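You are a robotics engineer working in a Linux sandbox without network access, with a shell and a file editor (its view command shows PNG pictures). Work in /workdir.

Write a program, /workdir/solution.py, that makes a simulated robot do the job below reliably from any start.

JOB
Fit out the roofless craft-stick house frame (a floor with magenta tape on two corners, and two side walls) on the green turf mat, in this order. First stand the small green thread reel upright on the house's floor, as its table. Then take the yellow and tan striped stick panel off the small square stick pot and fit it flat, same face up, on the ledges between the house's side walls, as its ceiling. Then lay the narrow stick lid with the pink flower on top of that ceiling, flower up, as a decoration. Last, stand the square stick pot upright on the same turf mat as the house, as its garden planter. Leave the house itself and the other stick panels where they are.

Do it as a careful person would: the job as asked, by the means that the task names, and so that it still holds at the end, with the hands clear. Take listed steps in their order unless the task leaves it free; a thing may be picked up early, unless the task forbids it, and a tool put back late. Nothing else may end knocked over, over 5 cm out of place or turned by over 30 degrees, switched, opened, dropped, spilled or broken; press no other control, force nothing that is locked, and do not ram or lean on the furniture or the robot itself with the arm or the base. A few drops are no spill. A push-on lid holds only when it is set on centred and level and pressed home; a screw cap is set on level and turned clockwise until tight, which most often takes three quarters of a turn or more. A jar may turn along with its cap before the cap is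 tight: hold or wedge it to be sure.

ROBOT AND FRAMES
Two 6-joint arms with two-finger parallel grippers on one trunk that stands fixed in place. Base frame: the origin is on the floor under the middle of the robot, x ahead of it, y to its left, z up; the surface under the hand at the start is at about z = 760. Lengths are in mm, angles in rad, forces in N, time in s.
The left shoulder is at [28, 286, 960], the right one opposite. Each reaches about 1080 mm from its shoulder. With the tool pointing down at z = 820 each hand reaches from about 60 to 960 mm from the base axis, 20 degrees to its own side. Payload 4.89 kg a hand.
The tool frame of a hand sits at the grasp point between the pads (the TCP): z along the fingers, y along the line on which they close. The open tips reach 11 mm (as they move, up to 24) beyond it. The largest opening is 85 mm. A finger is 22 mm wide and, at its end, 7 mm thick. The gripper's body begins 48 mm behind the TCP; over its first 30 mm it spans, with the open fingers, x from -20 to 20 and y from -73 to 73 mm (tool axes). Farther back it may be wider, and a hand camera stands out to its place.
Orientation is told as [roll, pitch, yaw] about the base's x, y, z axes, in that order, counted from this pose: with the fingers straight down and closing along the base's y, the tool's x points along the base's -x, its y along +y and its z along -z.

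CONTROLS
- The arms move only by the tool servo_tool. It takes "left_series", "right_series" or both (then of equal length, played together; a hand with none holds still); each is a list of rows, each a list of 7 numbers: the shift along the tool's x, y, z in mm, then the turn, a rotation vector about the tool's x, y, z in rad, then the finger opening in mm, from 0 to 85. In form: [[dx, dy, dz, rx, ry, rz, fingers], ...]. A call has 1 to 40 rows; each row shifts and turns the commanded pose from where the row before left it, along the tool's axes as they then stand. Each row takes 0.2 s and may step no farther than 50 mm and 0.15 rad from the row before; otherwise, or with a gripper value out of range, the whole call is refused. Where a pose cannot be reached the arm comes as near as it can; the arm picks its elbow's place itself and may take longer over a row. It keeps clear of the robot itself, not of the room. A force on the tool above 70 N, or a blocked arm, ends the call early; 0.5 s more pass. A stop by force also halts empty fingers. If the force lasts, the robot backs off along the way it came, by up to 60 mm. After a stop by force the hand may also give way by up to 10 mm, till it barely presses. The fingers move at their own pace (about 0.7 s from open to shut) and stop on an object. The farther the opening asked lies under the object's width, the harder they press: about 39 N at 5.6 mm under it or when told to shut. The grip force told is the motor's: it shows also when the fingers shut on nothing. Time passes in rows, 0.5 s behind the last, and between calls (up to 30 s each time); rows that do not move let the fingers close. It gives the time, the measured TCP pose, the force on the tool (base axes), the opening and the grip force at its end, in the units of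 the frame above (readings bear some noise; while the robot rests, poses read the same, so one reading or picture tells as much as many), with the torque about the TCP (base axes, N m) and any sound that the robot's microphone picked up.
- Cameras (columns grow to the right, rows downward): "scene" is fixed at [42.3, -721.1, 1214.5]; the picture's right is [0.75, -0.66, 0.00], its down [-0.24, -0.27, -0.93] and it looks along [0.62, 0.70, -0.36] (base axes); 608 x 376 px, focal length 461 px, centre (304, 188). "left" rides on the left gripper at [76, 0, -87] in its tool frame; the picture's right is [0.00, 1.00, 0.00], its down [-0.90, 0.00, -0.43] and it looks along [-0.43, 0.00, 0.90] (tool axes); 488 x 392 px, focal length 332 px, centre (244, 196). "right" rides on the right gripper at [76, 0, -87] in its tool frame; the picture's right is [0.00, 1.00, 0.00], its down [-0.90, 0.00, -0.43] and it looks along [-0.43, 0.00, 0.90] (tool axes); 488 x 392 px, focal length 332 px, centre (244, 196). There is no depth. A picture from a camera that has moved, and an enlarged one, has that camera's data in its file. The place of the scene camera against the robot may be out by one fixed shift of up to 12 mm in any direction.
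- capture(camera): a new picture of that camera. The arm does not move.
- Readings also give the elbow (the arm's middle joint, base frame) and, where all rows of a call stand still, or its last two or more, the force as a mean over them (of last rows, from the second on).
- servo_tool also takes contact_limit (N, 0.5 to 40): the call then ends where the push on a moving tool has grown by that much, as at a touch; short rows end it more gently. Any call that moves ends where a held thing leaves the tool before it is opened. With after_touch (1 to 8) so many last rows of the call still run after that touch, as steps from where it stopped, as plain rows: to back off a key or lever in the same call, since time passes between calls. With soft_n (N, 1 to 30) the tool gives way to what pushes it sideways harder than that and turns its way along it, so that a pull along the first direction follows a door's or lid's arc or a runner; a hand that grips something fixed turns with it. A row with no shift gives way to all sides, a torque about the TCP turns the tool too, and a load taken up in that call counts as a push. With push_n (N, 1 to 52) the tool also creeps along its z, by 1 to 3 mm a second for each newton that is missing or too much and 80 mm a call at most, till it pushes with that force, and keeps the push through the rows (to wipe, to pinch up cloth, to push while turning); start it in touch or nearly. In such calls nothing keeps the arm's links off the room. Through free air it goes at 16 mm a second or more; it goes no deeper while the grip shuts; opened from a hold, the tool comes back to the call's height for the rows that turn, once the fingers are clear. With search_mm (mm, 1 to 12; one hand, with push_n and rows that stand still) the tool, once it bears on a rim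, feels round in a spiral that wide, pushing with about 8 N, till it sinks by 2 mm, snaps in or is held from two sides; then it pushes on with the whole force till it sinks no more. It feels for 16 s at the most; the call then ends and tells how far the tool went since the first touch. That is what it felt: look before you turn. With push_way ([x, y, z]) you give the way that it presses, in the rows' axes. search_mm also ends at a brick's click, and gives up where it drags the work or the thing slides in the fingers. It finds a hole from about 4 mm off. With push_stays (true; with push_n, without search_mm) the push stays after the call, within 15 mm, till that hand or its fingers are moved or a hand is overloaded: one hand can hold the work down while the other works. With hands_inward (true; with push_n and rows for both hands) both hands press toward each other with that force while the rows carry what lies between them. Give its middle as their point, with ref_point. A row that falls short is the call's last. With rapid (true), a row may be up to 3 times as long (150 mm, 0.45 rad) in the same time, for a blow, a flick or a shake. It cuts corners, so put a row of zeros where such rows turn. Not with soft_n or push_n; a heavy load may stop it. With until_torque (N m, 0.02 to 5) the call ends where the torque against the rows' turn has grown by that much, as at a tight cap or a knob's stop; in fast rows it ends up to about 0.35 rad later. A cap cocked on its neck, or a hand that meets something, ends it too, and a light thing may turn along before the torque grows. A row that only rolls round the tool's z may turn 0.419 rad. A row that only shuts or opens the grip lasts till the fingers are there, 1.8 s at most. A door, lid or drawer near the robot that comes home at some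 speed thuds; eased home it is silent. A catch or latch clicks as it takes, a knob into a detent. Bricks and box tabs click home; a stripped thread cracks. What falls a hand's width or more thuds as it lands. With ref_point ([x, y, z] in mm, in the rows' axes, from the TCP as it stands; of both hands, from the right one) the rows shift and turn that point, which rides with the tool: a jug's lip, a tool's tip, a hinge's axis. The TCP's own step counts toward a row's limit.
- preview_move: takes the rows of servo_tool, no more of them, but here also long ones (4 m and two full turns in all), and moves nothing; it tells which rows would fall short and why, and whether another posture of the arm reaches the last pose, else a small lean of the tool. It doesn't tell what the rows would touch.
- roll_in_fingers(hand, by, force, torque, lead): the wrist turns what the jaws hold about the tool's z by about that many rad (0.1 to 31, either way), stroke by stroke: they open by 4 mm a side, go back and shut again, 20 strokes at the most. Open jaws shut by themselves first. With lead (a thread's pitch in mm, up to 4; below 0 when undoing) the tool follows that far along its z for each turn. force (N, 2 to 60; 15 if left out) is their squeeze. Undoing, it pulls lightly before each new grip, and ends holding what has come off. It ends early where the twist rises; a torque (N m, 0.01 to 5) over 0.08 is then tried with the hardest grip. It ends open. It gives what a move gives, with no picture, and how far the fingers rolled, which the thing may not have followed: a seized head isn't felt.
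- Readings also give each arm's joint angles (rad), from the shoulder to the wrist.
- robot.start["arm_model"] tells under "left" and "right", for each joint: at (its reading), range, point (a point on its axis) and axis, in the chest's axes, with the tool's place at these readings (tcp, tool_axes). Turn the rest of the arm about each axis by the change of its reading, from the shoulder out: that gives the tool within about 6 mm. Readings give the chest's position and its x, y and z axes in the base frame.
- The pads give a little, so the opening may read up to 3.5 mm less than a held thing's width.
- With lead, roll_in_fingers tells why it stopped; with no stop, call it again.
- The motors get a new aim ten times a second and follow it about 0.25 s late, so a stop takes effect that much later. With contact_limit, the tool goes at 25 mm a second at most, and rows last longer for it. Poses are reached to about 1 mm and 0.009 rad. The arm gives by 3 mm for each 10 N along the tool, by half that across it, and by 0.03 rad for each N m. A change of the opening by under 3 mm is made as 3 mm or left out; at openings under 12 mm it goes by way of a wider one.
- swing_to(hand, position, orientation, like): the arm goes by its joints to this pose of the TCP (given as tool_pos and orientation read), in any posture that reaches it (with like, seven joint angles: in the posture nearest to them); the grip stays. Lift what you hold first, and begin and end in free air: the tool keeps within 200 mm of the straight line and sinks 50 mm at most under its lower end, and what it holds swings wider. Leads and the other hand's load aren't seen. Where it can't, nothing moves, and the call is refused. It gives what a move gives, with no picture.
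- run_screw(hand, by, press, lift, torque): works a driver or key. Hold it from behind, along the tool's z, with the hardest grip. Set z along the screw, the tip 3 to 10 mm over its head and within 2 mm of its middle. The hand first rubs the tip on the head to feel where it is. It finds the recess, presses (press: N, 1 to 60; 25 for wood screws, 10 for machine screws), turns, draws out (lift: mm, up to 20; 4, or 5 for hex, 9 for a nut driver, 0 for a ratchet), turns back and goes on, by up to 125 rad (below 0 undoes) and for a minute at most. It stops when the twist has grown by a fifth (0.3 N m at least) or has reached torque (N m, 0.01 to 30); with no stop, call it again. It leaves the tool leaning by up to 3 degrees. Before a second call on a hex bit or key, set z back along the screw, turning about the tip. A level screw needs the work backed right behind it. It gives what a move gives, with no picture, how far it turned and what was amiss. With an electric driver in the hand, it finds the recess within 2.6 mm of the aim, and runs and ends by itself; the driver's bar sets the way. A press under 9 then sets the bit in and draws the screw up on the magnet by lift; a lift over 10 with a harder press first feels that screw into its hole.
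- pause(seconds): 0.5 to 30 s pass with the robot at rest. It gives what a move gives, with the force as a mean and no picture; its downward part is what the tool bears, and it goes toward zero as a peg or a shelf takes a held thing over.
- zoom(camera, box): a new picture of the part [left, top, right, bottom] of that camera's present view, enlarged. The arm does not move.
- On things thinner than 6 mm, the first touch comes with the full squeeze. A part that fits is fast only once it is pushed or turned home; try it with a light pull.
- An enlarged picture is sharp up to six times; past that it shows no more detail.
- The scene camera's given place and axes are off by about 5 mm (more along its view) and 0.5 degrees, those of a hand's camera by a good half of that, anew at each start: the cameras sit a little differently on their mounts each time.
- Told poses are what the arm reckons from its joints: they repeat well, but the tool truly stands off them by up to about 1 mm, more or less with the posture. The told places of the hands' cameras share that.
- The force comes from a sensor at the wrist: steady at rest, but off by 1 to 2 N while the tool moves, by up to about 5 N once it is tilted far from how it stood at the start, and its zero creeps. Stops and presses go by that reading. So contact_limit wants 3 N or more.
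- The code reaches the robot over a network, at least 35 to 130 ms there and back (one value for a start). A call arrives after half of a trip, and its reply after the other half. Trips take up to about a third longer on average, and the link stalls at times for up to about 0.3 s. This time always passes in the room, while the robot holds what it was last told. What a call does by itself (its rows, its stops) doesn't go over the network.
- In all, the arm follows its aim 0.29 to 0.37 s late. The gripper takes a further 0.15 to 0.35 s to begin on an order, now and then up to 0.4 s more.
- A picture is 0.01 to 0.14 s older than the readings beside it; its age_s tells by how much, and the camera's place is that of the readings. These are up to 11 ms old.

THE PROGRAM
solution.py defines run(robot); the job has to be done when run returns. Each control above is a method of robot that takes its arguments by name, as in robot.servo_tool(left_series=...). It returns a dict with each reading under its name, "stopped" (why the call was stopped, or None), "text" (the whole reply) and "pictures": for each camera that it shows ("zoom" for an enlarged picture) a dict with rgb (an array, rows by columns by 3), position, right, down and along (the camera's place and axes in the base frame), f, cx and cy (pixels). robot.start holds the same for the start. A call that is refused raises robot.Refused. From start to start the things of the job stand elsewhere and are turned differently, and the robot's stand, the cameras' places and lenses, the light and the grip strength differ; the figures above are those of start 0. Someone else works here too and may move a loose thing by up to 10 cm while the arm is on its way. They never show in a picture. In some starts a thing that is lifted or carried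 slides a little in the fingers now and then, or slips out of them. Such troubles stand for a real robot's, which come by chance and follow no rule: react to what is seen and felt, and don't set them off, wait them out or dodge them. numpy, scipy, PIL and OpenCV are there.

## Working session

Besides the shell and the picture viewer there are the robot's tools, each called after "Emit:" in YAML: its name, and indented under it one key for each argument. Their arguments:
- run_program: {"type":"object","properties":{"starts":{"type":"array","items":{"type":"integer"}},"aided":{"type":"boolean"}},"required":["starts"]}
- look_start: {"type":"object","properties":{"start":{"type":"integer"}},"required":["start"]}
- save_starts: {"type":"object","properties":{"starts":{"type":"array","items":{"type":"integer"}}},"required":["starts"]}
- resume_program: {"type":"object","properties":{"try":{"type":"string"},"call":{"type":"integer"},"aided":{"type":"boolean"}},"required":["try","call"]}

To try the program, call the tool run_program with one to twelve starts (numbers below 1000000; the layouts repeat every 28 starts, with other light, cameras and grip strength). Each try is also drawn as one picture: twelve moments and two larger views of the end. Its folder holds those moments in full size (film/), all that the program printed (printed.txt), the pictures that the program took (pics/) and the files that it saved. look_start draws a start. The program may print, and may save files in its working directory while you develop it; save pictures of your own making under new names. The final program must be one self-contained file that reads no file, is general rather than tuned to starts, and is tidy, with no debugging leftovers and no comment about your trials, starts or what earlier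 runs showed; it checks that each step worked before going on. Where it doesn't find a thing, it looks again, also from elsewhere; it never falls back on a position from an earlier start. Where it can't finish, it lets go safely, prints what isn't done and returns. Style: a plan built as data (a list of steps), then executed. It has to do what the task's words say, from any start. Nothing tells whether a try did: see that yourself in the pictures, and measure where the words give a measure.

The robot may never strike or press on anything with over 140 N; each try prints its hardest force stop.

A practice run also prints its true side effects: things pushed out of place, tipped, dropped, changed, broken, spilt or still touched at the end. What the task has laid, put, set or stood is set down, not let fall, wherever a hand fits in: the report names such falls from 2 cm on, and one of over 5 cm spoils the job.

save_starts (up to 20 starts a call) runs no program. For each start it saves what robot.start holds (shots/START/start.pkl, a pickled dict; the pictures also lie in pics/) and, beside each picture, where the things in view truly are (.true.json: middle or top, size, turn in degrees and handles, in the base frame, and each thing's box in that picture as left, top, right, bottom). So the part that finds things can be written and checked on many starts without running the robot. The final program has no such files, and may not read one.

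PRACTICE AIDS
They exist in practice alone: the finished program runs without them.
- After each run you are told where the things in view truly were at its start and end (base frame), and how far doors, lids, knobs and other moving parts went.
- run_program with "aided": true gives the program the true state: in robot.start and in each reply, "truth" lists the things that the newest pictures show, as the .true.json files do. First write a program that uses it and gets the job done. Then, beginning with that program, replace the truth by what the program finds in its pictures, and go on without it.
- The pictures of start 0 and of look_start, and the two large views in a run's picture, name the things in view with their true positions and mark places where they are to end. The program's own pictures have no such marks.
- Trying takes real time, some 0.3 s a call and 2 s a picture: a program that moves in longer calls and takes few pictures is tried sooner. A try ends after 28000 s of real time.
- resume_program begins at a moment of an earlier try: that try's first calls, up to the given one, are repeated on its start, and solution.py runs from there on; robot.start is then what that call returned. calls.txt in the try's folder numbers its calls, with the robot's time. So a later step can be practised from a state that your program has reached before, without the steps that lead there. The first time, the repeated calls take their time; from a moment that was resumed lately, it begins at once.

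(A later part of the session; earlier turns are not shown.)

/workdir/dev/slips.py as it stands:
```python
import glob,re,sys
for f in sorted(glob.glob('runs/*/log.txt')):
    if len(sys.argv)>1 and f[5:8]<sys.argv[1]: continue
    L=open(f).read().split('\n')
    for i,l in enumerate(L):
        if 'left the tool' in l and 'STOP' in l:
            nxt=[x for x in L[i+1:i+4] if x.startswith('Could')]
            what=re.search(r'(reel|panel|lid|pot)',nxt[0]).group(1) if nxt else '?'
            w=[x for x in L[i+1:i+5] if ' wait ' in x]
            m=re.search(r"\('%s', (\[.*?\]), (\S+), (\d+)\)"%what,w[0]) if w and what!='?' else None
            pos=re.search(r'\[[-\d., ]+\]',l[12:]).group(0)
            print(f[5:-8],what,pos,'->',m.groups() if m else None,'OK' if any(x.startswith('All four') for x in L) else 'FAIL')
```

```bash
cd /workdir && cat dev/x9.py && cat dev/spy.py && cat dev/exp.sh && cat dev/ff.sh
```

```text
# drop things on purpose in the exposed part of their route
DROPS={'reel':0,'lid':5,'pot':2}; _D={'at':None,'rng':None,'bad':0}
ZONES={'lid':[(4,.3,1),(5,.2,1),(6,.05,.6),(6,.05,.6)],'pot':[(3,.5,1),(4,.2,.8),(4,.2,.8)],'reel':[(3,.5,1),(4,.1,.5),(4,.5,.9)]}
_c0=Job.carry
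def _carry(job,goal,stride=20.0):
    h,e,trail=job.load; n=e.thing.name
    if DROPS.get(n) and not trail:
        z=ZONES[n][_D['rng'].integers(len(ZONES[n]))]; _D['at']=(z[0],_D['rng'].uniform(*z[1:]))
    if DROPS.get(n) and len(trail)==_D['at'][0]:
        DROPS[n]-=1; h.move(Pose(h.aim.p+_D['at'][1]*(goal.p-h.aim.p),goal.R),stride=stride)
        at=job.house.inverse()((h.pose@e.grips[0].hold.inverse()).p); h.fingers(min(85,h.width+8)); job.load=None; h.wait(1); h.move(h.aim.moved(z=-20)); h.view()
        _D['note']=f"{n} from {at}"; raise Trouble('dropped')
    _c0(job,goal,stride)
Job.carry=_carry
_s0=Job.search
def _search(job,e):
    try: return _s0(job,e)
    finally:
        if _D.get('note'):
            o=_T[_NAMES[e.thing.name]]; _log('DROP',_D.pop('note'),'to',job.house.inverse()(o['centre']),'yaw',o['yaw'],'tilt',o['tilt'],'view',_S['k'])
Job.search=_search
def run(robot):
    _D['rng']=np.random.default_rng(int(robot.start['pictures']['scene']['rgb'].sum())); job=Job(robot)
    for says,action,*details in PLAN:
        bad=0
        while bad<3:
            try: action(job,*details); _log('DONE',says); break
            except (Trouble,robot.Refused) as t:
                if str(t)=='dropped': bad=0
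                else: bad+=1; _log('TROUBLE',str(t)[:120]); job.failed.append(job.choice)
                with suppress(Trouble,robot.Refused): job.stand_down()
        else: print('Not done',says)
    job.stand_down()


# ======== dev logging
import pickle,sys,traceback
np.set_printoptions(precision=1,suppress=True,linewidth=200)
_T={}; _S={'n':0,'t':0,'k':0}
_NAMES={'reel':'green thread reel','lid':'flower lid','panel':'striped stick panel','pot':'square stick pot'}
def _true(name):
    o=_T.get(_NAMES.get(name,name))
    if o is None: return None
    P=Pose(o.get('centre',o.get('top')),yawed(rad(o['yaw'])))
    if name=='reel': return Pose(P.p-[0,0,10])
    if name=='lid': return P@Pose([0,3.1,-13],yawed(rad(-6.3)))
    if name=='panel': return P@Pose([0,0,2],yawed(rad(90)))
    if name=='pot': return P@Pose(R=yawed(rad(90)))@Pose([-1.1,3.1,-23])
    return Pose(P.p,yawed(rad(4.5)))
def _err(name,pose):
    if name.split()[-1] in _NAMES and ' ' in name:
        o=_T.get(_NAMES[name.split()[-1]]); return o and f"true {o['centre']} {o['yaw']} tilt {o['tilt']}"
    t=_true(name)
    if t is None: return ''
    return f"err {pose.p-t.p} {math.degrees(wrap(pose.yaw-t.yaw,math.pi)):.1f} tilt {_T[_NAMES.get(name,name)].get('tilt')}"
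def _log(*a): print(f"[{_S['n']:3d} {_S['t']:5.1f}]",*a,flush=True)
class _Spy:
    def __init__(s,r):
        s.r=r; s.start=r.start; s.Refused=r.Refused
        for o in r.start.get('truth',[]): _T[o['name']]=o
    def __getattr__(s,k):
        def f(**a):
            _S['n']+=1; o=getattr(s.r,k)(**a); _S['t']=o.get('time_s',_S['t'])
            for t in o.get('truth',[]): _T[t['name']]=t
            snd=[l for l in o.get('text','').split('\n') if 'sound' in l.lower() or 'heard' in l.lower()]
            if (o.get('stopped') and 'as much as was asked' not in o['stopped']) or snd:
                h='left' if 'left_series' in a else 'right'
                _log('STOP',k,(o.get('stopped') or '')[:130],o.get(h+'_tool_pos'),o.get(h+'_force'),o.get(h+'_width'),snd)
            if k=='swing_to': _log('swing',a['hand'],np.array(a['position']))
            return o
        return f
def _patch():
    g=globals(); v0=Hand._view
    def _view(s,pic):
        v=v0(s,pic); _S['k']+=1; v.k=_S['k']
        pickle.dump(dict(pic=pic,tool=(s.pose.p,s.pose.R),mount=(s.mount.p,s.mount.R),white=s.white,width=s.width,hand=s.name,truth=dict(_T)),open(f"v{v.k:02d}.pkl",'wb')); return v
    Hand._view=_view
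    c0=clearest
    def cl(view,thing,poses,*a):
        poses=list(poses); r=c0(view,thing,poses,*a)
        if sys._getframe(1).f_code.co_name=='sight' or (r and sys._getframe(2).f_code.co_name!='sight'):
            _log(f'v{view.k:02d}',thing.name,[round(float(likeness(view,thing,p)),2) if p else None for p in poses],*((r.p,round(math.degrees(r.yaw)),_err(thing.name,r)) if r else ('NONE',)))
        return r
    g['clearest']=cl
    b0=best_first
    def bf(found):
        r=b0(found); _log('best',*[f'| {m.thing.name} {m.likeness:.2f} {np.round(m.pose.p)}' for m in r[:5]]); return r
    g['best_first']=bf
    h0=spot_house
    def sh(view):
        r=h0(view); _log(f'v{view.k:02d} house',*((round(float(agreement(view,HOUSE_EDGES,r)),2),r.p,_err('house frame floor',r)) if r else ('NONE',))); return r
    g['spot_house']=sh
    def after(cls,name,say):
        f0=getattr(cls,name)
        def f(s,*a,**k):
            r=f0(s,*a,**k); _log(name,*say(s,r,*a)); return r
        setattr(cls,name,f)
    after(Job,'choose',lambda s,r,e,p,goal:(r.hand.name,round(math.degrees((p@r.turn).yaw)),[i for i,x in enumerate(e.grips) if x is r.grip],'crowd',round(float(s.crowding((p@r.turn@r.grip.take)(hand_hull(e.opening)))),1),'goal',goal.p,'house',_err('house frame floor',s.house)))
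    after(Job,'grasp',lambda s,r,e,h:(h.width,h.pose.p))
    def inhand(s):
        h,n=s.load.hand,s.load.errand.thing.name; o=_T.get(_NAMES.get(n.split()[-1],n))
        return (n,h.pose.p,'w',h.width,'g',h.reading.get(h.name+'_grasp_force'))+(('in tool',h.pose.inverse()(o['centre']),'tilt',o['tilt']) if o else ())
    after(Job,'carry',lambda s,r,*a:inhand(s))
    after(Hand,'wait',lambda s,r,*a:[(n,_T[v]['centre'],_T[v]['yaw'],_T[v]['tilt']) for n,v in _NAMES.items() if v in _T])
    after(Job,'search',lambda s,r,*a:(r[0].name,r[1].p,round(math.degrees(r[1].yaw)),_err(r[0].name,r[1])))
    after(Job,'in_place',lambda s,r,*a:(r,))
    after(Job,'watch',lambda s,r,e,w,h:('hold',r.p,round(math.degrees(math.atan2(r.R[1,2],r.R[0,2])),1),'in house',(s.house.inverse()@w.hand.pose@r.inverse()).p))
    after(Hand,'lower',lambda s,r,d:(r,s.pose.p,s.reading.get(s.name+'_force')))
    after(Hand,'fingers',lambda s,r,*a:(r,s.width))
    after(Hand,'overview',lambda s,r,y:(s.name,round(float(s.mount_clarity),2),s.mount.p))
_run0=run
def run(robot):
    old=sys.stdout; sys.stdout=open('log.txt','w'); _patch()
    try: _run0(_Spy(robot))
    except Exception as e:
        traceback.print_exc(file=sys.stdout); print('EXC',repr(e)[:150],file=old)
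    finally: sys.stdout.close(); sys.stdout=old
    print(*[l[:150] for l in open('log.txt').read().split('\n') if l.startswith(('Could','Not done','All four'))],sep='\n')
#!/bin/bash
# exp.sh file.py : library + experiment run() + spy
cd /workdir; cat src/*.py "$1" dev/spy.py > solution.py; python3 -c "import ast;ast.parse(open('solution.py').read())"
(python dev/fake2.py $1 $(seq 0 13) > /tmp/a.txt 2>&1 &  python dev/fake2.py $1 $(seq 14 27) > /tmp/b.txt 2>&1; wait); cat /tmp/a.txt /tmp/b.txt | cut -c1-420
```

```bash
cd /workdir && sed -i "s/^DROPS={'reel':0,'lid':5,'pot':2}/DROPS={'reel':1,'lid':4,'pot':1}/" dev/x9.py && bash dev/exp.sh dev/x9.py && echo built
```

```text
built
```

Emit:
run_program:
  starts: [0,1,2,5,7,8]
  aided: true

```text
start 0: the program ran to its end; ended at 1129 s after 639 calls; force stops 0; side effects: reel green tipped; woven panel was pushed out of place; box lid was dropped, not set down; flower lid was let fall 15 cm into its place; picture: runs/038_start0/film.png
truly, at the start (base frame, mm): green thread reel middle [475.0, -159.0, 770.0], turned 108.0 degrees; house frame floor top [845.0, -12.0, 857.0], turned -86.0 degrees; striped stick panel middle [552.0, 130.0, 807.0], turned -90.0 degrees; house frame ledges top [845.0, -12.0, 928.0], turned -86.0 degrees; flower lid middle [361.0, -237.0, 773.0], turned 131.0 degrees; top of the striped panel top [552.0, 130.0, 809.0], turned -90.0 degrees; square stick pot middle [551.0, 130.0, 783.0], turned -90.0 degrees; green turf mat middle [828.0, -37.0, 833.0], turned -90.0 degrees; roof panel middle [922.0, -241.0, 895.0], turned -109.0 degrees; white tape liner middle [735.0, -343.0, 832.0], its own corners [[741.0, -319.0, 831.0], [699.0, -392.0, 829.0],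 [718.0, -377.0, 831.0], [777.0, -305.0, 837.0]], 100% lying open; white tape liner middle [787.0, -268.0, 838.0], its own corners [[787.0, -234.0, 837.0], [770.0, -296.0, 836.0], [792.0, -279.0, 838.0], [793.0, -232.0, 838.0]], 100% lying open; white tape liner middle [771.0, -309.0, 834.0], its own corners [[741.0, -272.0, 834.0], [791.0, -351.0, 830.0], [801.0, -346.0, 833.0], [764.0, -284.0, 839.0]], 100% lying open; craft stick middle [805.0, -252.0, 840.0], turned -168.0 degrees; craft stick middle [802.0, -241.0, 838.0], turned -81.0 degrees; craft stick middle [795.0, -291.0, 831.0], turned -40.0 degrees; craft stick middle [818.0, -263.0, 838.0], turned -137.0 degrees
truly, at the end (base frame, mm): green thread reel middle [815.0, -32.0, 868.0], turned -55.0 degrees; house frame floor top [834.0, -26.0, 858.0], turned -77.0 degrees; striped stick panel middle [837.0, -24.0, 931.0], turned -77.0 degrees; house frame ledges top [834.0, -26.0, 929.0], turned -77.0 degrees; flower lid middle [573.0, -33.0, 773.0], turned -13.0 degrees; top of the striped panel top [837.0, -24.0, 933.0], turned -77.0 degrees; square stick pot middle [714.0, 51.0, 860.0], turned -93.0 degrees; green turf mat middle [819.0, -52.0, 834.0], turned -82.0 degrees; roof panel middle [929.0, -248.0, 896.0], turned -115.0 degrees; purple tape piece middle [469.0, -701.0, 764.0], turned -95.0 degrees; wood chip middle [610.0, -670.0, 761.0], turned -70.0 degrees; wood chip middle [575.0, -705.0, 761.0], turned -140.0 degrees; purple tape piece middle [471.0, -727.0, 764.0], turned -86.0 degrees; tape board middle [500.0, -740.0, 761.0], turned -90.0 degrees; round jute trivet middle [712.0, -542.0, 763.0], turned -90.0 degrees; purple tape piece middle [468.0, -753.0, 764.0], turned -92.0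 degrees
truly, parts that move: bead box lid turns from 0 (shut) to 150 (open) degrees: -0 at the start, -0 to -0 on the way, -0 at the end
Not done lay the lid on the ceiling

start 1: the program ran to its end; ended at 798 s after 450 calls; force stops 0; side effects: box lid was dropped, not set down; flower lid was let fall 8 cm into its place; picture: runs/038_start1/film.png
truly, at the start (base frame, mm): green thread reel middle [594.0, 3.0, 770.0], turned -73.0 degrees; house frame floor top [895.0, 38.0, 857.0], turned -86.0 degrees; striped stick panel middle [602.0, 180.0, 807.0], turned -90.0 degrees; house frame ledges top [895.0, 38.0, 928.0], turned -86.0 degrees; flower lid middle [481.0, -343.0, 773.0], turned 27.0 degrees; top of the striped panel top [602.0, 180.0, 809.0], turned -90.0 degrees; square stick pot middle [601.0, 180.0, 783.0], turned -90.0 degrees; green turf mat middle [878.0, 13.0, 833.0], turned -90.0 degrees; roof panel middle [972.0, -191.0, 895.0], turned -109.0 degrees; braided stick pot middle [854.0, 393.0, 887.0], turned -90.0 degrees; pen stand with a star middle [759.0, 342.0, 802.0], turned -114.0 degrees; pink-lined stick pot middle [915.0, 373.0, 883.0], turned -90.0 degrees; olive lattice basket middle [890.0, 345.0, 857.0], turned -122.0 degrees; maroon bottle cap middle [600.0, -80.0, 766.0], turned -90.0 degrees; pink tin middle [842.0, 540.0, 830.0], turned -90.0 degrees; small brown stand middle [894.0, 337.0, 797.0], turned -122.0 degrees
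truly, at the end (base frame, mm): green thread reel middle [876.0, 35.0, 867.0], turned -28.0 degrees; house frame floor top [895.0, 38.0, 857.0], turned -86.0 degrees; striped stick panel middle [894.0, 37.0, 930.0], turned -86.0 degrees; house frame ledges top [895.0, 38.0, 928.0], turned -86.0 degrees; flower lid middle [826.0, 50.0, 872.0], turned 27.0 degrees; top of the striped panel top [894.0, 37.0, 932.0], turned -86.0 degrees; square stick pot middle [788.0, 126.0, 860.0], turned -93.0 degrees; green turf mat middle [878.0, 13.0, 833.0], turned -90.0 degrees; roof panel middle [972.0, -191.0, 895.0], turned -109.0 degrees; purple tape piece middle [519.0, -651.0, 764.0], turned -95.0 degrees; purple tape piece middle [521.0, -677.0, 764.0], turned -86.0 degrees; tape board middle [550.0, -690.0, 761.0], turned -90.0 degrees; purple tape piece middle [518.0, -703.0, 764.0], turned -92.0 degrees; wood chip middle [625.0, -655.0, 761.0], turned -140.0 degrees; wood chip middle [660.0, -620.0, 761.0], turned -70.0 degrees; purple tape piece middle [520.0, -729.0, 764.0], turned -83.0 degrees
truly, parts that move: bead box lid turns from 0 (shut) to 150 (open) degrees: -0 at the start, -0 to -0 on the way, -0 at the end
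Not done lay the lid on the ceiling

start 2: the program ran to its end; ended at 511 s after 277 calls; force stops 0; side effects: square pot tipped; woven panel was pushed out of place; liner was pushed out of place; picture: runs/038_start2/film.png
truly, at the start (base frame, mm): green thread reel middle [534.0, 214.0, 770.0], turned -7.0 degrees; house frame floor top [945.0, 38.0, 857.0], turned -86.0 degrees; striped stick panel middle [652.0, 180.0, 807.0], turned -90.0 degrees; house frame ledges top [945.0, 38.0, 928.0], turned -86.0 degrees; flower lid middle [629.0, -315.0, 773.0], turned -160.0 degrees; top of the striped panel top [652.0, 180.0, 809.0], turned -90.0 degrees; square stick pot middle [651.0, 180.0, 783.0], turned -90.0 degrees; green turf mat middle [928.0, 13.0, 833.0], turned -90.0 degrees; roof panel middle [1022.0, -191.0, 895.0], turned -109.0 degrees; maroon bottle cap middle [650.0, -80.0, 766.0], turned -90.0 degrees; pen stand with a star middle [809.0, 342.0, 802.0], turned -114.0 degrees; braided stick pot middle [904.0, 393.0, 887.0], turned -90.0 degrees; white tape liner middle [835.0, -293.0, 832.0], its own corners [[841.0, -269.0, 831.0], [799.0, -342.0, 829.0], [818.0, -327.0, 831.0], [877.0, -255.0, 837.0]], 100% lying open
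truly, at the end (base frame, mm): green thread reel middle [946.0, 36.0, 868.0], turned 42.0 degrees; house frame floor top [970.0, 34.0, 858.0], turned -91.0 degrees; striped stick panel middle [965.0, 32.0, 931.0], turned -91.0 degrees; house frame ledges top [970.0, 34.0, 929.0], turned -91.0 degrees; flower lid middle [968.0, 33.0, 946.0], turned 9.0 degrees; top of the striped panel top [965.0, 32.0, 933.0], turned -91.0 degrees; square stick pot middle [518.0, -37.0, 797.0], turned -153.0 degrees; green turf mat middle [952.0, 11.0, 835.0], turned -96.0 degrees; roof panel middle [1022.0, -191.0, 895.0], turned -109.0 degrees; purple tape piece middle [569.0, -651.0, 764.0], turned -95.0 degrees; purple tape piece middle [571.0, -677.0, 764.0], turned -86.0 degrees; purple tape piece middle [568.0, -703.0, 764.0], turned -92.0 degrees; tape board middle [600.0, -690.0, 761.0], turned -90.0 degrees; purple tape piece middle [570.0, -729.0, 764.0], turned -83.0 degrees; wood chip middle [710.0, -620.0, 761.0], turned -70.0 degrees; wood chip middle [465.0, -775.0, 761.0], turned -30.0 degrees
truly, parts that move: bead box lid turns from 0 (shut) to 150 (open) degrees: -0 at the start, -0 to -0 on the way, -0 at the end
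Not done stand the pot on the turf mat

start 5: the program ran to its end; ended at 402 s after 234 calls; force stops 0; side effects: woven panel was pushed out of place; picture: runs/038_start5/film.png
truly, at the start (base frame, mm): green thread reel middle [570.0, -88.0, 770.0], turned 56.0 degrees; house frame floor top [945.0, 38.0, 857.0], turned -86.0 degrees; striped stick panel middle [652.0, 180.0, 807.0], turned -90.0 degrees; house frame ledges top [945.0, 38.0, 928.0], turned -86.0 degrees; flower lid middle [552.0, -316.0, 773.0], turned 92.0 degrees; top of the striped panel top [652.0, 180.0, 809.0], turned -90.0 degrees; square stick pot middle [651.0, 180.0, 783.0], turned -90.0 degrees; green turf mat middle [928.0, 13.0, 833.0], turned -90.0 degrees; roof panel middle [1022.0, -191.0, 895.0], turned -109.0 degrees; maroon bottle cap middle [650.0, -80.0, 766.0], turned -90.0 degrees; white tape liner middle [835.0, -293.0, 832.0], its own corners [[841.0, -269.0, 831.0], [799.0, -342.0, 829.0], [818.0, -327.0, 831.0], [877.0, -255.0, 837.0]], 100% lying open
truly, at the end (base frame, mm): green thread reel middle [922.0, 37.0, 867.0], turned 157.0 degrees; striped stick panel middle [943.0, 38.0, 930.0], turned -86.0 degrees; house frame ledges top [945.0, 38.0, 928.0], turned -86.0 degrees; flower lid middle [946.0, 39.0, 945.0], turned 14.0 degrees; top of the striped panel top [943.0, 38.0, 932.0], turned -86.0 degrees; square stick pot middle [844.0, 132.0, 860.0], turned 5.0 degrees; green turf mat middle [928.0, 13.0, 833.0], turned -90.0 degrees; roof panel middle [1022.0, -191.0, 895.0], turned -109.0 degrees; purple tape piece middle [569.0, -651.0, 764.0], turned -95.0 degrees; purple tape piece middle [571.0, -677.0, 764.0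], turned -86.0 degrees; purple tape piece middle [568.0, -703.0, 764.0], turned -92.0 degrees; tape board middle [600.0, -690.0, 761.0], turned -90.0 degrees; purple tape piece middle [570.0, -729.0, 764.0], turned -83.0 degrees; wood chip middle [710.0, -620.0, 761.0], turned -70.0 degrees; wood chip middle [465.0, -775.0, 761.0], turned -30.0 degrees; craft stick middle [545.0, -815.0, 761.0], turned -52.0 degrees
truly, parts that move: bead box lid turns from 0 (shut) to 150 (open) degrees: -0 at the start, -0 to -0 on the way, -0 at the end

start 7: the program ran to its end; ended at 736 s after 412 calls; force stops 0; side effects: reel green tipped; box lid was dropped, not set down; flower lid was let fall 12 cm into its place; picture: runs/038_start7/film.png
truly, at the start (base frame, mm): green thread reel middle [412.0, -101.0, 770.0], turned -96.0 degrees; house frame floor top [895.0, 38.0, 857.0], turned -86.0 degrees; striped stick panel middle [602.0, 180.0, 807.0], turned -90.0 degrees; house frame ledges top [895.0, 38.0, 928.0], turned -86.0 degrees; flower lid middle [615.0, -239.0, 773.0], turned 28.0 degrees; top of the striped panel top [602.0, 180.0, 809.0], turned -90.0 degrees; square stick pot middle [601.0, 180.0, 783.0], turned -90.0 degrees; green turf mat middle [878.0, 13.0, 833.0], turned -90.0 degrees; roof panel middle [972.0, -191.0, 895.0], turned -109.0 degrees; maroon bottle cap middle [600.0, -80.0, 766.0], turned -90.0 degrees; white tape liner middle [785.0, -293.0, 832.0], its own corners [[791.0, -269.0, 831.0], [749.0, -342.0, 829.0], [768.0, -327.0, 831.0], [827.0, -255.0, 837.0]], 100% lying open; white tape liner middle [821.0, -259.0, 834.0], its own corners [[791.0, -222.0, 834.0], [841.0, -301.0, 830.0], [851.0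, -296.0, 833.0], [815.0, -234.0, 839.0]], 100% lying open; pen stand with a star middle [759.0, 342.0, 802.0], turned -114.0 degrees; white tape liner middle [837.0, -218.0, 838.0], its own corners [[837.0, -184.0, 837.0], [820.0, -246.0, 836.0], [842.0, -229.0, 838.0], [843.0, -182.0, 838.0]], 100% lying open; white tape liner middle [838.0, -294.0, 831.0], its own corners [[834.0, -286.0, 831.0], [816.0, -312.0, 831.0], [865.0, -292.0, 832.0], [866.0, -282.0, 830.0]], 100% lying open; craft stick middle [845.0, -241.0, 831.0], turned -40.0 degrees
truly, at the end (base frame, mm): green thread reel middle [874.0, 35.0, 867.0], turned -159.0 degrees; house frame floor top [896.0, 38.0, 857.0], turned -85.0 degrees; striped stick panel middle [896.0, 37.0, 930.0], turned -85.0 degrees; house frame ledges top [896.0, 38.0, 928.0], turned -85.0 degrees; flower lid middle [807.0, -17.0, 850.0], turned -56.0 degrees; top of the striped panel top [896.0, 37.0, 932.0], turned -85.0 degrees; square stick pot middle [794.0, 119.0, 860.0], turned -93.0 degrees; green turf mat middle [878.0, 13.0, 833.0], turned -90.0 degrees; roof panel middle [972.0, -191.0, 895.0], turned -109.0 degrees; purple tape piece middle [519.0, -651.0, 764.0], turned -95.0 degrees; purple tape piece middle [521.0, -677.0, 764.0], turned -86.0 degrees; tape board middle [550.0, -690.0, 761.0], turned -90.0 degrees; purple tape piece middle [518.0, -703.0, 764.0], turned -92.0 degrees; wood chip middle [625.0, -655.0, 761.0], turned -140.0 degrees; wood chip middle [660.0, -620.0, 761.0], turned -70.0 degrees; purple tape piece middle [520.0, -729.0, 764.0], turned -83.0 degrees
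truly, parts that move: bead box lid turns from 0 (shut) to 150 (open) degrees: -0 at the start, -0 to -0 on the way, -0 at the end
Not done lay the lid on the ceiling

start 8: the program ran to its end; ended at 741 s after 456 calls; force stops 0; side effects: woven panel was pushed out of place; picture: runs/038_start8/film.png
truly, at the start (base frame, mm): green thread reel middle [453.0, 46.0, 770.0], turned -178.0 degrees; house frame floor top [845.0, 38.0, 857.0], turned -86.0 degrees; striped stick panel middle [552.0, 180.0, 807.0], turned -90.0 degrees; house frame ledges top [845.0, 38.0, 928.0], turned -86.0 degrees; flower lid middle [535.0, -340.0, 773.0], turned 37.0 degrees; top of the striped panel top [552.0, 180.0, 809.0], turned -90.0 degrees; square stick pot middle [551.0, 180.0, 783.0], turned -90.0 degrees; green turf mat middle [828.0, 13.0, 833.0], turned -90.0 degrees; roof panel middle [922.0, -191.0, 895.0], turned -109.0 degrees; wood chip middle [710.0, -20.0, 838.0], turned -115.0 degrees; maroon bottle cap middle [550.0, -80.0, 766.0], turned -90.0 degrees; white tape liner middle [735.0, -293.0, 832.0], its own corners [[741.0, -269.0, 831.0], [699.0, -342.0, 829.0], [718.0, -327.0, 831.0], [777.0, -255.0, 837.0]], 100% lying open; white tape liner middle [787.0, -218.0, 838.0], its own corners [[787.0, -184.0, 837.0], [770.0, -246.0, 836.0], [792.0, -229.0, 838.0], [793.0, -182.0, 838.0]], 100% lying open; white tape liner middle [771.0, -259.0, 834.0], its own corners [[741.0, -222.0, 834.0], [791.0, -301.0, 830.0], [801.0, -296.0, 833.0], [765.0, -234.0, 839.0]], 100% lying open; craft stick middle [802.0, -191.0, 838.0], turned -81.0 degrees; craft stick middle [810.0, -114.0, 841.0], turned -132.0 degrees
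truly, at the end (base frame, mm): green thread reel middle [824.0, 36.0, 867.0], turned -105.0 degrees; house frame floor top [845.0, 38.0, 857.0], turned -86.0 degrees; striped stick panel middle [844.0, 37.0, 930.0], turned -85.0 degrees; house frame ledges top [845.0, 38.0, 928.0], turned -86.0 degrees; flower lid middle [845.0, 36.0, 945.0], turned 13.0 degrees; top of the striped panel top [844.0, 37.0, 932.0], turned -85.0 degrees; square stick pot middle [739.0, 129.0, 860.0], turned -176.0 degrees; green turf mat middle [828.0, 13.0, 833.0], turned -90.0 degrees; roof panel middle [922.0, -191.0, 895.0], turned -109.0 degrees; purple tape piece middle [469.0, -651.0, 764.0], turned -95.0 degrees; purple tape piece middle [471.0, -677.0, 764.0], turned -86.0 degrees; wood chip middle [610.0, -620.0, 761.0], turned -70.0 degrees; wood chip middle [575.0, -655.0, 761.0], turned -140.0 degrees; tape board middle [500.0, -690.0, 761.0], turned -90.0 degrees; purple tape piece middle [468.0, -703.0, 764.0], turned -92.0 degrees; purple tape piece middle [470.0, -729.0, 764.0], turned -83.0 degrees
truly, parts that move: bead box lid turns from 0 (shut) to 150 (open) degrees: -0 at the start, -0 to -0 on the way, -0 at the end
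```

```bash
cd /workdir && for s in 0 1 2 5 7 8; do echo "== $s"; grep -E "DROP|TROUBLE|DONE| search |STOP|Traceback" runs/038_start$s/log.txt | cut -c1-190; done
```

```text
== 0
[  8   6.5] DONE look over the table
[ 15  23.1] DONE find the house
[ 29  43.1] STOP servo_tool  [623.1, -29.0, 907.5] [2.8, 2.6, -5.1] 40.5 ['heard: thud']
[ 63 111.5] DROP reel from [-207.6   -0.7   24.1] to [-256.3   30.2  -90.8] yaw -48.0 tilt 180 view 20
[ 63 111.5] search reel [586.5  -0.6 760. ] 0 err [0.5 0.4 0. ] 0.0 tilt 180
[ 85 151.4] DONE stand the reel on the house's floor
[112 196.5] DONE fit the panel on the ledges
[159 288.9] DROP lid from [-74.1  -0.5 101.7] to [-266.8  -29.7  -87.8] yaw 72.0 tilt 0 view 46
[159 288.9] search lid [577.4 -61.4 760. ] 65 err [ 0.3 -0.3  0. ] -0.3 tilt 0
[206 376.3] DROP lid from [-130.4    0.2   54.4] to [-142.1   -0.3  -10.8] yaw 13.0 tilt 0 view 60
[206 376.3] search lid [701.8 -19.3 840.8] 5 err [0.5 0.7 3.8] -1.4 tilt 0
[215 390.8] STOP servo_tool stopped in row 2 (right hand): the held thing left the tool; the commanded pose is now the measured one [671.2, -22.5, 877.9] [1.4, 1.4, -1.3] 29.9 []
[215 390.8] TROUBLE the right hand did not get where it was sent (stopped in row 2 (right hand): the held thing left the tool; the commanded
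[242 444.0] search lid [699.3 -17.4 840.8] 9 err [0.1 0.6 3.8] -1.1 tilt 0
[252 459.4] STOP servo_tool stopped in row 6 (right hand): the held thing left the tool; the commanded pose is now the measured one [667.8, -22.3, 986.7] [1.4, 1.0, -1.2] 29.6 []
[252 459.4] TROUBLE the right hand did not get where it was sent (stopped in row 6 (right hand): the held thing left the tool; the commanded
[278 510.9] search upturned lid [560.2   1.  760. ] -159 true [557.0, 2.0, 760.0] -165.0 tilt 157
[312 581.0] search lid [451.6 -54.  760. ] -57 err [0.2 0.  0. ] -0.2 tilt 0
[325 601.8] STOP servo_tool stopped in row 9 (right hand): the held thing left the tool; the commanded pose is now the measured one [559.6, -33.9, 851.2] [1.2, 1.3, -2.0] 1.2 []
[325 601.8] TROUBLE the right hand did not get where it was sent (stopped in row 9 (right hand): the held thing left the tool; the commanded
[343 632.2] search pot [549.6 133.  760. ] 0 err [-0.3 -0.1  0. ] 0.3 tilt 0
[358 653.9] STOP servo_tool stopped in row 4 (left hand): the held thing left the tool; the commanded pose is now the measured one [617.4, 71.1, 899.3] [1.6, 0.7, -1.5] 40.8 []
[358 653.9] TROUBLE the left hand did not get where it was sent (stopped in row 4 (left hand): the held thing left the tool; the commanded p
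[375 680.2] search pot [620.6  68.  760. ] -67 err [-1.9  0.2  0. ] 0.0 tilt 0
[411 729.2] DROP pot from [-183.3   90.    -0.1] to [-177.7  134.8  -73.8] yaw -7.0 tilt 90 view 125
[411 729.2] search tipped pot [647.6 107.9 760. ] 83 true [656.0, 109.0, 787.0] -7.0 tilt 90
[442 787.3] TROUBLE the right hand did not get where it was sent (it fell short)
[465 829.7] search tipped pot [444.5 -76.1 760. ] -66 true [448.0, -77.0, 787.0] -155.0 tilt 90
[515 913.3] search upturned pot [440.   96.9 760. ] -58 true [438.0, 97.0, 787.0] -149.0 tilt 174
[527 935.8] STOP servo_tool stopped in row 2 (right hand): the held thing left the tool; the commanded pose is now the measured one [440.0, 100.1, 848.6] [1.5, 0.3, -1.5] 39.3 []
[527 935.8] TROUBLE the right hand did not get where it was sent (stopped in row 2 (right hand): the held thing left the tool; the commanded
[545 965.0] search upturned pot [429.6  91.1 760. ] -65 true [439.0, 95.0, 808.0] -145.0 tilt 180
[614 1086.1] search pot [439.5 -59.9 760. ] -72 err [-0.1  0.1  0. ] -0.2 tilt 0
[638 1124.9] DONE stand the pot on the turf mat
== 1
[  8   6.6] DONE look over the table
[ 15  23.7] DONE find the house
[ 28  41.5] STOP servo_tool  [634.6, 16.6, 899.0] [-0.8, 2.2, -4.3] 40.3 ['heard: thud']
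[ 49  74.5] DROP reel from [-245.2   -0.2   17.7] to [-250.9   -1.7  -88.7] yaw -41.0 tilt 0 view 16
[ 49  74.5] search reel [643.8  16.3 760. ] 0 err [0.8 0.3 0. ] 0.0 tilt 0
[ 71 115.5] DONE stand the reel on the house's floor
[ 98 161.9] DONE fit the panel on the ledges
[145 250.0] DROP lid from [-121.4    0.5  104.4] to [-193.3   23.6  -85.7] yaw 55.0 tilt 0 view 42
[145 250.0] search lid [696.8  47.9 760. ] 48 err [0.4 0.1 0. ] -0.7 tilt 0
[160 280.8] STOP servo_tool stopped in row 17 (right hand): the held thing left the tool; the commanded pose is now the measured one [651.3, 21.5, 848.1] [0.9, -0.5, -0.4] 21.3 []
[160 280.8] TROUBLE the right hand did not get where it was sent (stopped in row 17 (right hand): the held thing left the tool; the commande
[188 331.9] search lid [627.8  31.  760. ] 139 err [ 0.6 -0.4  0. ] 0.2 tilt 0
[201 354.4] STOP servo_tool stopped in row 2 (right hand): the held thing left the tool; the commanded pose is now the measured one [651.9, 9.4, 832.5] [0.5, -0.5, 0.2] 9.6 []
[201 354.4] TROUBLE the right hand did not get where it was sent (stopped in row 2 (right hand): the held thing left the tool; the commanded
[229 404.5] search lid [627.9  32.7 760. ] 136 err [0.8 0.2 0. ] -0.2 tilt 0
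[275 491.5] DROP lid from [-89.3  -0.1 102.4] to [-66.4  17.8  14.3] yaw 27.0 tilt 29 view 82
[275 491.5] TROUBLE the lid is not to be seen
[299 540.3] TROUBLE the lid is not to be seen
[323 587.6] TROUBLE the lid is not to be seen
[338 613.3] search pot [599.9 183.2 760. ] 0 err [-0.   0.1  0. ] 0.2 tilt 0
[374 662.8] DROP pot from [-219.5   99.7  -29.9] to [-292.8  111.6  -69.7] yaw -97.0 tilt 90 view 119
[374 662.8] search tipped pot [593.5 132.8 760. ] -7 true [593.0, 126.0, 789.0] -97.0 tilt 90
[425 753.8] search pot [498.9 -20.3 760. ] -71 err [ 0.3 -0.3  0. ] 0.7 tilt 0
[449 794.0] DONE stand the pot on the turf mat
== 2
[  8   7.3] DONE look over the table
[ 15  25.5] DONE find the house
[ 59 102.2] DROP reel from [-114.5   -0.7   18.4] to [-115.1   -1.3  -11.4] yaw 22.0 tilt 0 view 20
[ 59 102.2] search reel [831.4  28.2 838.4] 0 err [ 1.4 -0.8  1.4] 0.0 tilt 0
[ 80 152.2] DONE stand the reel on the house's floor
[108 204.6] DONE fit the panel on the ledges
[117 217.7] STOP servo_tool stopped in row 4 (right hand): the held thing left the tool; the commanded pose is now the measured one [664.7, -310.0, 784.8] [0.9, 0.2, 0.4] 44.5 []
[145 278.5] DROP lid from [-131.3   -0.1   49.8] to [-135.1   -2.4   -8.4] yaw 15.0 tilt 0 view 42
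[145 278.5] search lid [809.   27.8 838.4] 8 err [-0.2 -0.2  1.4] -0.8 tilt 0
[164 317.9] DONE lay the lid on the ceiling
[179 342.4] search pot [650.  182.8 760. ] 0 err [ 0.1 -0.3  0. ] 0.2 tilt 0
[215 397.1] DROP pot from [-161.9   16.8    0.1] to [-189.4   59.2  -61.4] yaw -161.0 tilt 90 view 63
[215 397.1] TROUBLE the pot is not to be seen
[232 424.9] TROUBLE the pot is not to be seen
[249 453.5] search tipped pot [753.1  83.7 760. ] -73 true [751.0, 82.0, 797.0] -161.0 tilt 90
[274 501.9] TROUBLE no arm can take the tipped pot where it lies and bring it to its place
== 5
[  8   6.7] DONE look over the table
[ 15  23.5] DONE find the house
[ 34  49.1] STOP servo_tool  [680.0, 16.8, 885.7] [0.4, -2.5, -0.5] 40.3 ['heard: thud']
[ 55  83.0] DROP reel from [-251.9   -0.1    3.8] to [-269.9    9.5  -89.4] yaw 142.0 tilt 0 view 18
[ 55  83.0] search reel [675.7  25.7 760. ] 0 err [ 0.7 -0.3  0. ] 0.0 tilt 0
[ 79 134.3] DONE stand the reel on the house's floor
[107 185.3] DONE fit the panel on the ledges
[141 250.8] DROP lid from [-151.1    0.8   11.8] to [-153.9   -1.3   -9.4] yaw 12.0 tilt 0 view 40
[141 250.8] search lid [793.5  28.7 839.4] 5 err [ 0.1 -0.3  2.4] -0.9 tilt 0
[160 289.9] DONE lay the lid on the ceiling
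[175 313.8] search pot [650.5 183.5 760. ] 0 err [0.6 0.4 0. ] 0.4 tilt 0
[210 363.4] DROP pot from [-223.1   89.9  -18.3] to [-285.4  108.7  -76.4] yaw -64.0 tilt 0 view 61
[210 363.4] search pot [651.4 128.3 760. ] 26 err [-0.2  1.   0. ] -0.0 tilt 0
[233 398.0] DONE stand the pot on the turf mat
== 7
[  8   7.0] DONE look over the table
[ 15  23.8] DONE find the house
[ 61 101.4] DROP reel from [-155.7    0.7   21.4] to [-184.8    3.6  -86.6] yaw -162.0 tilt 180 view 20
[ 61 101.4] search reel [710.   25.4 760. ] 0 err [-0.  -0.6  0. ] 0.0 tilt 180
[ 83 142.0] DONE stand the reel on the house's floor
[110 188.4] DONE fit the panel on the ledges
[157 280.2] DROP lid from [-94.8  -0.6 102.7] to [-103.7  -75.9  -19.6] yaw -68.0 tilt 157 view 46
[157 280.2] search upturned lid [799.  -44.9 836.6] -63 true [798.0, -46.0, 837.0] -68.0 tilt 157
[189 343.2] search lid [502.2 -20.  760. ] 128 err [-1.6 -0.8  0. ] -0.8 tilt 0
[235 430.0] DROP lid from [-101.7   -0.1  103.1] to [-92.3 -47.8  -6.6] yaw -56.0 tilt 0 view 69
[235 430.0] search lid [807.6 -15.7 836.6] -63 err [-2.  -0.4 -0.4] -0.6 tilt 0
[235 430.0] TROUBLE no arm can take the lid where it lies and bring it to its place
[260 478.8] search lid [807.2 -15.9 836.6] -63 err [-2.4 -0.6 -0.4] -0.7 tilt 0
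[260 478.8] TROUBLE no arm can take the lid where it lies and bring it to its place
[285 527.3] search lid [808.  -15.6 836.6] -63 err [-1.6 -0.4 -0.4] -0.7 tilt 0
[285 527.3] TROUBLE no arm can take the lid where it lies and bring it to its place
[300 551.0] search pot [600.2 183.4 760. ] 0 err [0.3 0.3 0. ] 0.1 tilt 0
[336 600.9] DROP pot from [-219.4   90.5  -23.7] to [-292.9  125.2  -67.6] yaw -151.0 tilt 90 view 106
[336 600.9] search tipped pot [590.5 139.  760. ] -61 true [593.0, 139.0, 789.0] -151.0 tilt 90
[387 691.0] search pot [499.5 -21.2 760. ] -72 err [-1.1 -1.2  0. ] 0.4 tilt 0
[411 732.7] DONE stand the pot on the turf mat
== 8
[  8   6.5] DONE look over the table
[ 15  23.5] DONE find the house
[ 28  42.6] STOP servo_tool  [575.4, 14.9, 880.6] [4.6, 0.7, -4.4] 39.2 ['heard: thud']
[ 49  74.3] DROP reel from [-254.5   -0.6    0.3] to [-253.4   -5.8  -87.8] yaw -134.0 tilt 0 view 16
[ 49  74.3] search reel [590.6   9.6 760. ] 0 err [-0.4 -1.4  0. ] 0.0 tilt 0
[ 71 112.8] DONE stand the reel on the house's floor
[ 98 158.5] DONE fit the panel on the ledges
[135 231.0] DROP lid from [-158.3    0.2    7.3] to [-261.3  -21.4  -97.8] yaw -172.0 tilt 157 view 38
[135 231.0] search upturned lid [589.  -7. 760.] -166 true [587.0, -6.0, 760.0] -172.0 tilt 157
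[170 298.9] search lid [458.9 -11.  760. ] -65 err [-0.7  1.4  0. ] -0.1 tilt 0
[204 352.1] DROP lid from [-130.9    0.5    7.2] to [-132.2   -2.1   -7.8] yaw 12.0 tilt 0 view 57
[204 352.1] search lid [713.8  26.7 837.8] 5 err [ 0.4 -0.3  0.8] -0.9 tilt 0
[223 388.5] DONE lay the lid on the ceiling
[238 411.5] search pot [550.1 182.9 760. ] 1 err [ 0.2 -0.2  0. ] 0.6 tilt 0
[252 431.1] STOP servo_tool stopped in row 9 (left hand): the held thing left the tool; the commanded pose is now the measured one [595.0, 141.0, 824.8] [1.6, -0.6, -0.6] 7.6 []
[252 431.1] TROUBLE the left hand did not get where it was sent (stopped in row 9 (left hand): the held thing left the tool; the commanded p
[270 460.7] search pot [562.2 174.9 760. ] 65 err [-0.5 -0.3  0. ] -0.8 tilt 0
[283 478.0] STOP servo_tool stopped in row 1 (left hand): the held thing left the tool; the commanded pose is now the measured one [564.1, 176.8, 824.6] [-0.8, 1.5, 1.3] 28.8 []
[283 478.0] TROUBLE the left hand did not get where it was sent (stopped in row 1 (left hand): the held thing left the tool; the commanded p
[301 507.6] search pot [563.2 123.9 760. ] 40 err [-0.9 -0.8  0. ] 0.1 tilt 0
[338 562.5] DROP pot from [-154.3  100.3   -0.4] to [-185.    38.4  -70.8] yaw 94.0 tilt 90 view 98
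[338 562.5] search tipped pot [658.1  59.5 760. ] 4 true [658.0, 60.0, 787.0] 94.0 tilt 90
[384 620.4] TROUBLE the tipped pot does not stay in one place
[401 649.1] search tipped pot [658.   59.3 760. ] 4 true [658.0, 60.0, 787.0] 94.0 tilt 90
[414 675.0] STOP servo_tool stopped in row 7 (right hand): the held thing left the tool; the commanded pose is now the measured one [545.5, 19.1, 862.8] [-2.3, 0.8, 0.6] 8.4 []
[414 675.0] TROUBLE the right hand did not get where it was sent (stopped in row 7 (right hand): the held thing left the tool; the commanded
[432 705.6] search pot [646.   95.8 760. ] 73 err [-0.3 -2.3  0. ] 0.2 tilt 0
[455 737.9] DONE stand the pot on the turf mat
```

```bash
cd /workdir && grep -E "choose" runs/038_start0/log.txt | cut -c1-170; echo; grep -E "choose" runs/038_start2/log.txt | cut -c1-170; python dev/slips.py 2>/dev/null | tail -40
```

```text
[ 15  23.1] choose left -50 [0] crowd 1.8 goal [822.9 -12.9 860.8] house err [-1.1  0.7  3.8] -0.1 tilt None
[ 63 111.5] choose left 20 [0] crowd 2.2 goal [822.9 -12.9 860.8] house err [-1.1  0.7  3.8] -0.1 tilt None
[ 88 159.3] choose left 1 [0] crowd 4.3 goal [843.6 -11.6 935.8] house err [-1.4  0.4  3.8] -0.0 tilt None
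[112 196.5] choose right 125 [0] crowd 4.9 goal [843.6 -11.6 935.8] house err [-1.4  0.4  3.8] -0.0 tilt None
[159 288.9] choose right 65 [0] crowd 4.8 goal [843.6 -11.6 935.8] house err [-1.4  0.4  3.8] -0.0 tilt None
[206 376.3] choose right 5 [0] crowd 0.0 goal [843.6 -11.6 935.8] house err [-1.4  0.4  3.8] -0.0 tilt None
[242 444.0] choose right 9 [1] crowd 0.0 goal [843.6 -11.6 935.8] house err [-1.4  0.4  3.8] -0.0 tilt None
[278 510.9] choose right -159 [1] crowd 3.6 goal [440. -60. 760.] house err [-1.4  0.4  3.8] -0.0 tilt None
[312 581.0] choose right -57 [2] crowd 3.9 goal [843.6 -11.6 935.8] house err [-1.4  0.4  3.8] -0.0 tilt None
[346 635.1] choose left -90 [0] crowd 2.1 goal [740.2  80.6 840.8] house err [-1.4  0.4  3.8] -0.0 tilt None
[378 683.1] choose left 23 [0] crowd 4.1 goal [740.9  70.6 840.8] house err [-1.4  0.4  3.8] -0.0 tilt None
[411 729.2] choose right 83 [7] crowd 1.9 goal [440. -60. 760.] house err [-1.4  0.4  3.8] -0.0 tilt None
[429 766.5] choose right -65 [0] crowd 0.4 goal [440. -60. 760.] house err [ 9.6 14.4  2.8] -0.0 tilt None
[465 829.7] choose right -66 [1] crowd 8.7 goal [440. 100. 760.] house err [ 9.6 14.4  2.8] -0.0 tilt None
[482 858.2] choose right -65 [0] crowd 0.5 goal [440. 100. 760.] house err [ 9.6 14.4  2.8] -0.0 tilt None
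[515 913.3] choose right -58 [0] crowd 9.2 goal [440. -60. 760.] house err [ 9.6 14.4  2.8] -0.0 tilt None
[545 965.0] choose right -65 [1] crowd 9.1 goal [440. -60. 760.] house err [ 9.6 14.4  2.8] -0.0 tilt None
[563 998.3] choose right -65 [0] crowd 0.6 goal [440. -60. 760.] house err [ 9.6 14.4  2.8] -0.0 tilt None
[581 1029.3] choose right -65 [0] crowd 0.4 goal [440. -60. 760.] house err [ 9.6 14.4  2.8] -0.0 tilt None
[618 1094.3] choose left -65 [0] crowd 6.9 goal [714.1  54.5 840.8] house err [ 9.6 14.4  2.8] -0.0 tilt None

[ 15  25.5] choose left -20 [0] crowd 2.5 goal [923.7  37.9 858.4] house err [-0.4  1.6  1.4] 0.1 tilt None
[ 59 102.2] choose left -20 [0] crowd 0.3 goal [923.7  37.9 858.4] house err [-0.4  1.6  1.4] 0.1 tilt None
[ 83 161.6] choose left 0 [0] crowd 1.8 goal [944.5  38.3 933.4] house err [-0.5  0.3  1.4] 0.1 tilt None
[108 204.6] choose right -167 [2] crowd 4.5 goal [944.5  38.3 933.4] house err [-0.5  0.3  1.4] 0.1 tilt None
[145 278.5] choose right 8 [2] crowd 0.0 goal [944.5  38.3 933.4] house err [-0.5  0.3  1.4] 0.1 tilt None
[182 345.4] choose left 7 [0] crowd 4.9 goal [851.5  46.8 838.4] house err [-7.5  1.3  0.4] 0.1 tilt None
[249 453.5] choose left -73 [6] crowd 12.0 goal [520. -40. 760.] house err [-24.5   4.3   0.4] 0.1 tilt None
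[267 485.8] choose right -65 [0] crowd 0.6 goal [520. -40. 760.] house err [-25.5   4.3   0.4] 0.1 tilt None
033_start2 lid [663.8, -310.4, 787.8] -> ('[628.0, -312.0, 773.0]', '-157.0', '0') OK
033_start3 lid [473.8, -325.3, 785.9] -> ('[444.0, -345.0, 773.0]', '-127.0', '0') OK
033_start3 lid [468.3, -324.2, 784.3] -> None OK
033_start3 lid [469.6, -323.6, 784.7] -> ('[444.0, -346.0, 773.0]', '-128.0', '0') OK
033_start4 lid [457.7, -244.6, 783.9] -> ('[428.0, -225.0, 773.0]', '164.0', '0') OK
033_start5 lid [546.0, -354.0, 791.1] -> None OK
034_start2 ? [497.2, 6.0, 778.2] -> None FAIL
034_start2 lid [546.0, -275.3, 781.2] -> None FAIL
035_start4 ? [484.4, -136.8, 783.8] -> None OK
035_start4 ? [561.5, -88.9, 782.4] -> None OK
035_start4 ? [561.1, -82.9, 783.0] -> None OK
035_start6 ? [477.7, -238.5, 782.9] -> None OK
036_start32 reel [559.3, 63.3, 850.4] -> ('[562.0, 91.0, 770.0]', '125.0', '0') OK
036_start32 lid [454.3, -242.6, 850.5] -> ('[422.0, -234.0, 773.0]', '155.0', '0') OK
036_start32 ? [449.5, -253.9, 784.1] -> None OK
036_start32 lid [536.1, -6.5, 850.1] -> ('[570.0, -63.0, 778.0]', '31.0', '17') OK
036_start43 reel [451.9, 68.2, 849.7] -> ('[469.0, 61.0, 770.0]', '175.0', '0') OK
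036_start43 lid [562.0, 15.2, 849.0] -> ('[575.0, 0.0, 773.0]', '8.0', '0') OK
036_start43 lid [540.5, 2.1, 808.5] -> ('[572.0, 0.0, 773.0]', '9.0', '0') OK
036_start44 lid [602.5, -253.3, 849.7] -> ('[580.0, -271.0, 773.0]', '176.0', '0') OK
036_start44 pot [666.4, 115.4, 825.9] -> ('[620.0, 137.0, 783.0]', '-3.0', '0') OK
036_start45 lid [591.4, -289.6, 846.0] -> ('[616.0, -320.0, 773.0]', '-43.0', '0') OK
036_start45 lid [603.6, -229.4, 847.4] -> ('[622.0, -307.0, 773.0]', '-38.0', '0') OK
036_start45 ? [597.1, -278.8, 784.7] -> None OK
037_start0 ? [455.2, -135.5, 851.3] -> None FAIL
037_start0 ? [615.9, 63.0, 899.9] -> None FAIL
037_start0 ? [444.1, -45.5, 827.5] -> None FAIL
037_start2 ? [663.9, -309.1, 784.4] -> None FAIL
037_start8 ? [662.8, 22.2, 902.5] -> None FAIL
038_start0 ? [671.2, -22.5, 877.9] -> None FAIL
038_start0 ? [667.8, -22.3, 986.7] -> None FAIL
038_start0 ? [559.6, -33.9, 851.2] -> None FAIL
038_start0 ? [617.4, 71.1, 899.3] -> None FAIL
038_start0 ? [440.0, 100.1, 848.6] -> None FAIL
038_start1 ? [651.3, 21.5, 848.1] -> None FAIL
038_start1 ? [651.9, 9.4, 832.5] -> None FAIL
038_start2 ? [664.7, -310.0, 784.8] -> None FAIL
038_start8 ? [595.0, 141.0, 824.8] -> None FAIL
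038_start8 ? [564.1, 176.8, 824.6] -> None FAIL
038_start8 ? [545.5, 19.1, 862.8] -> None FAIL
```

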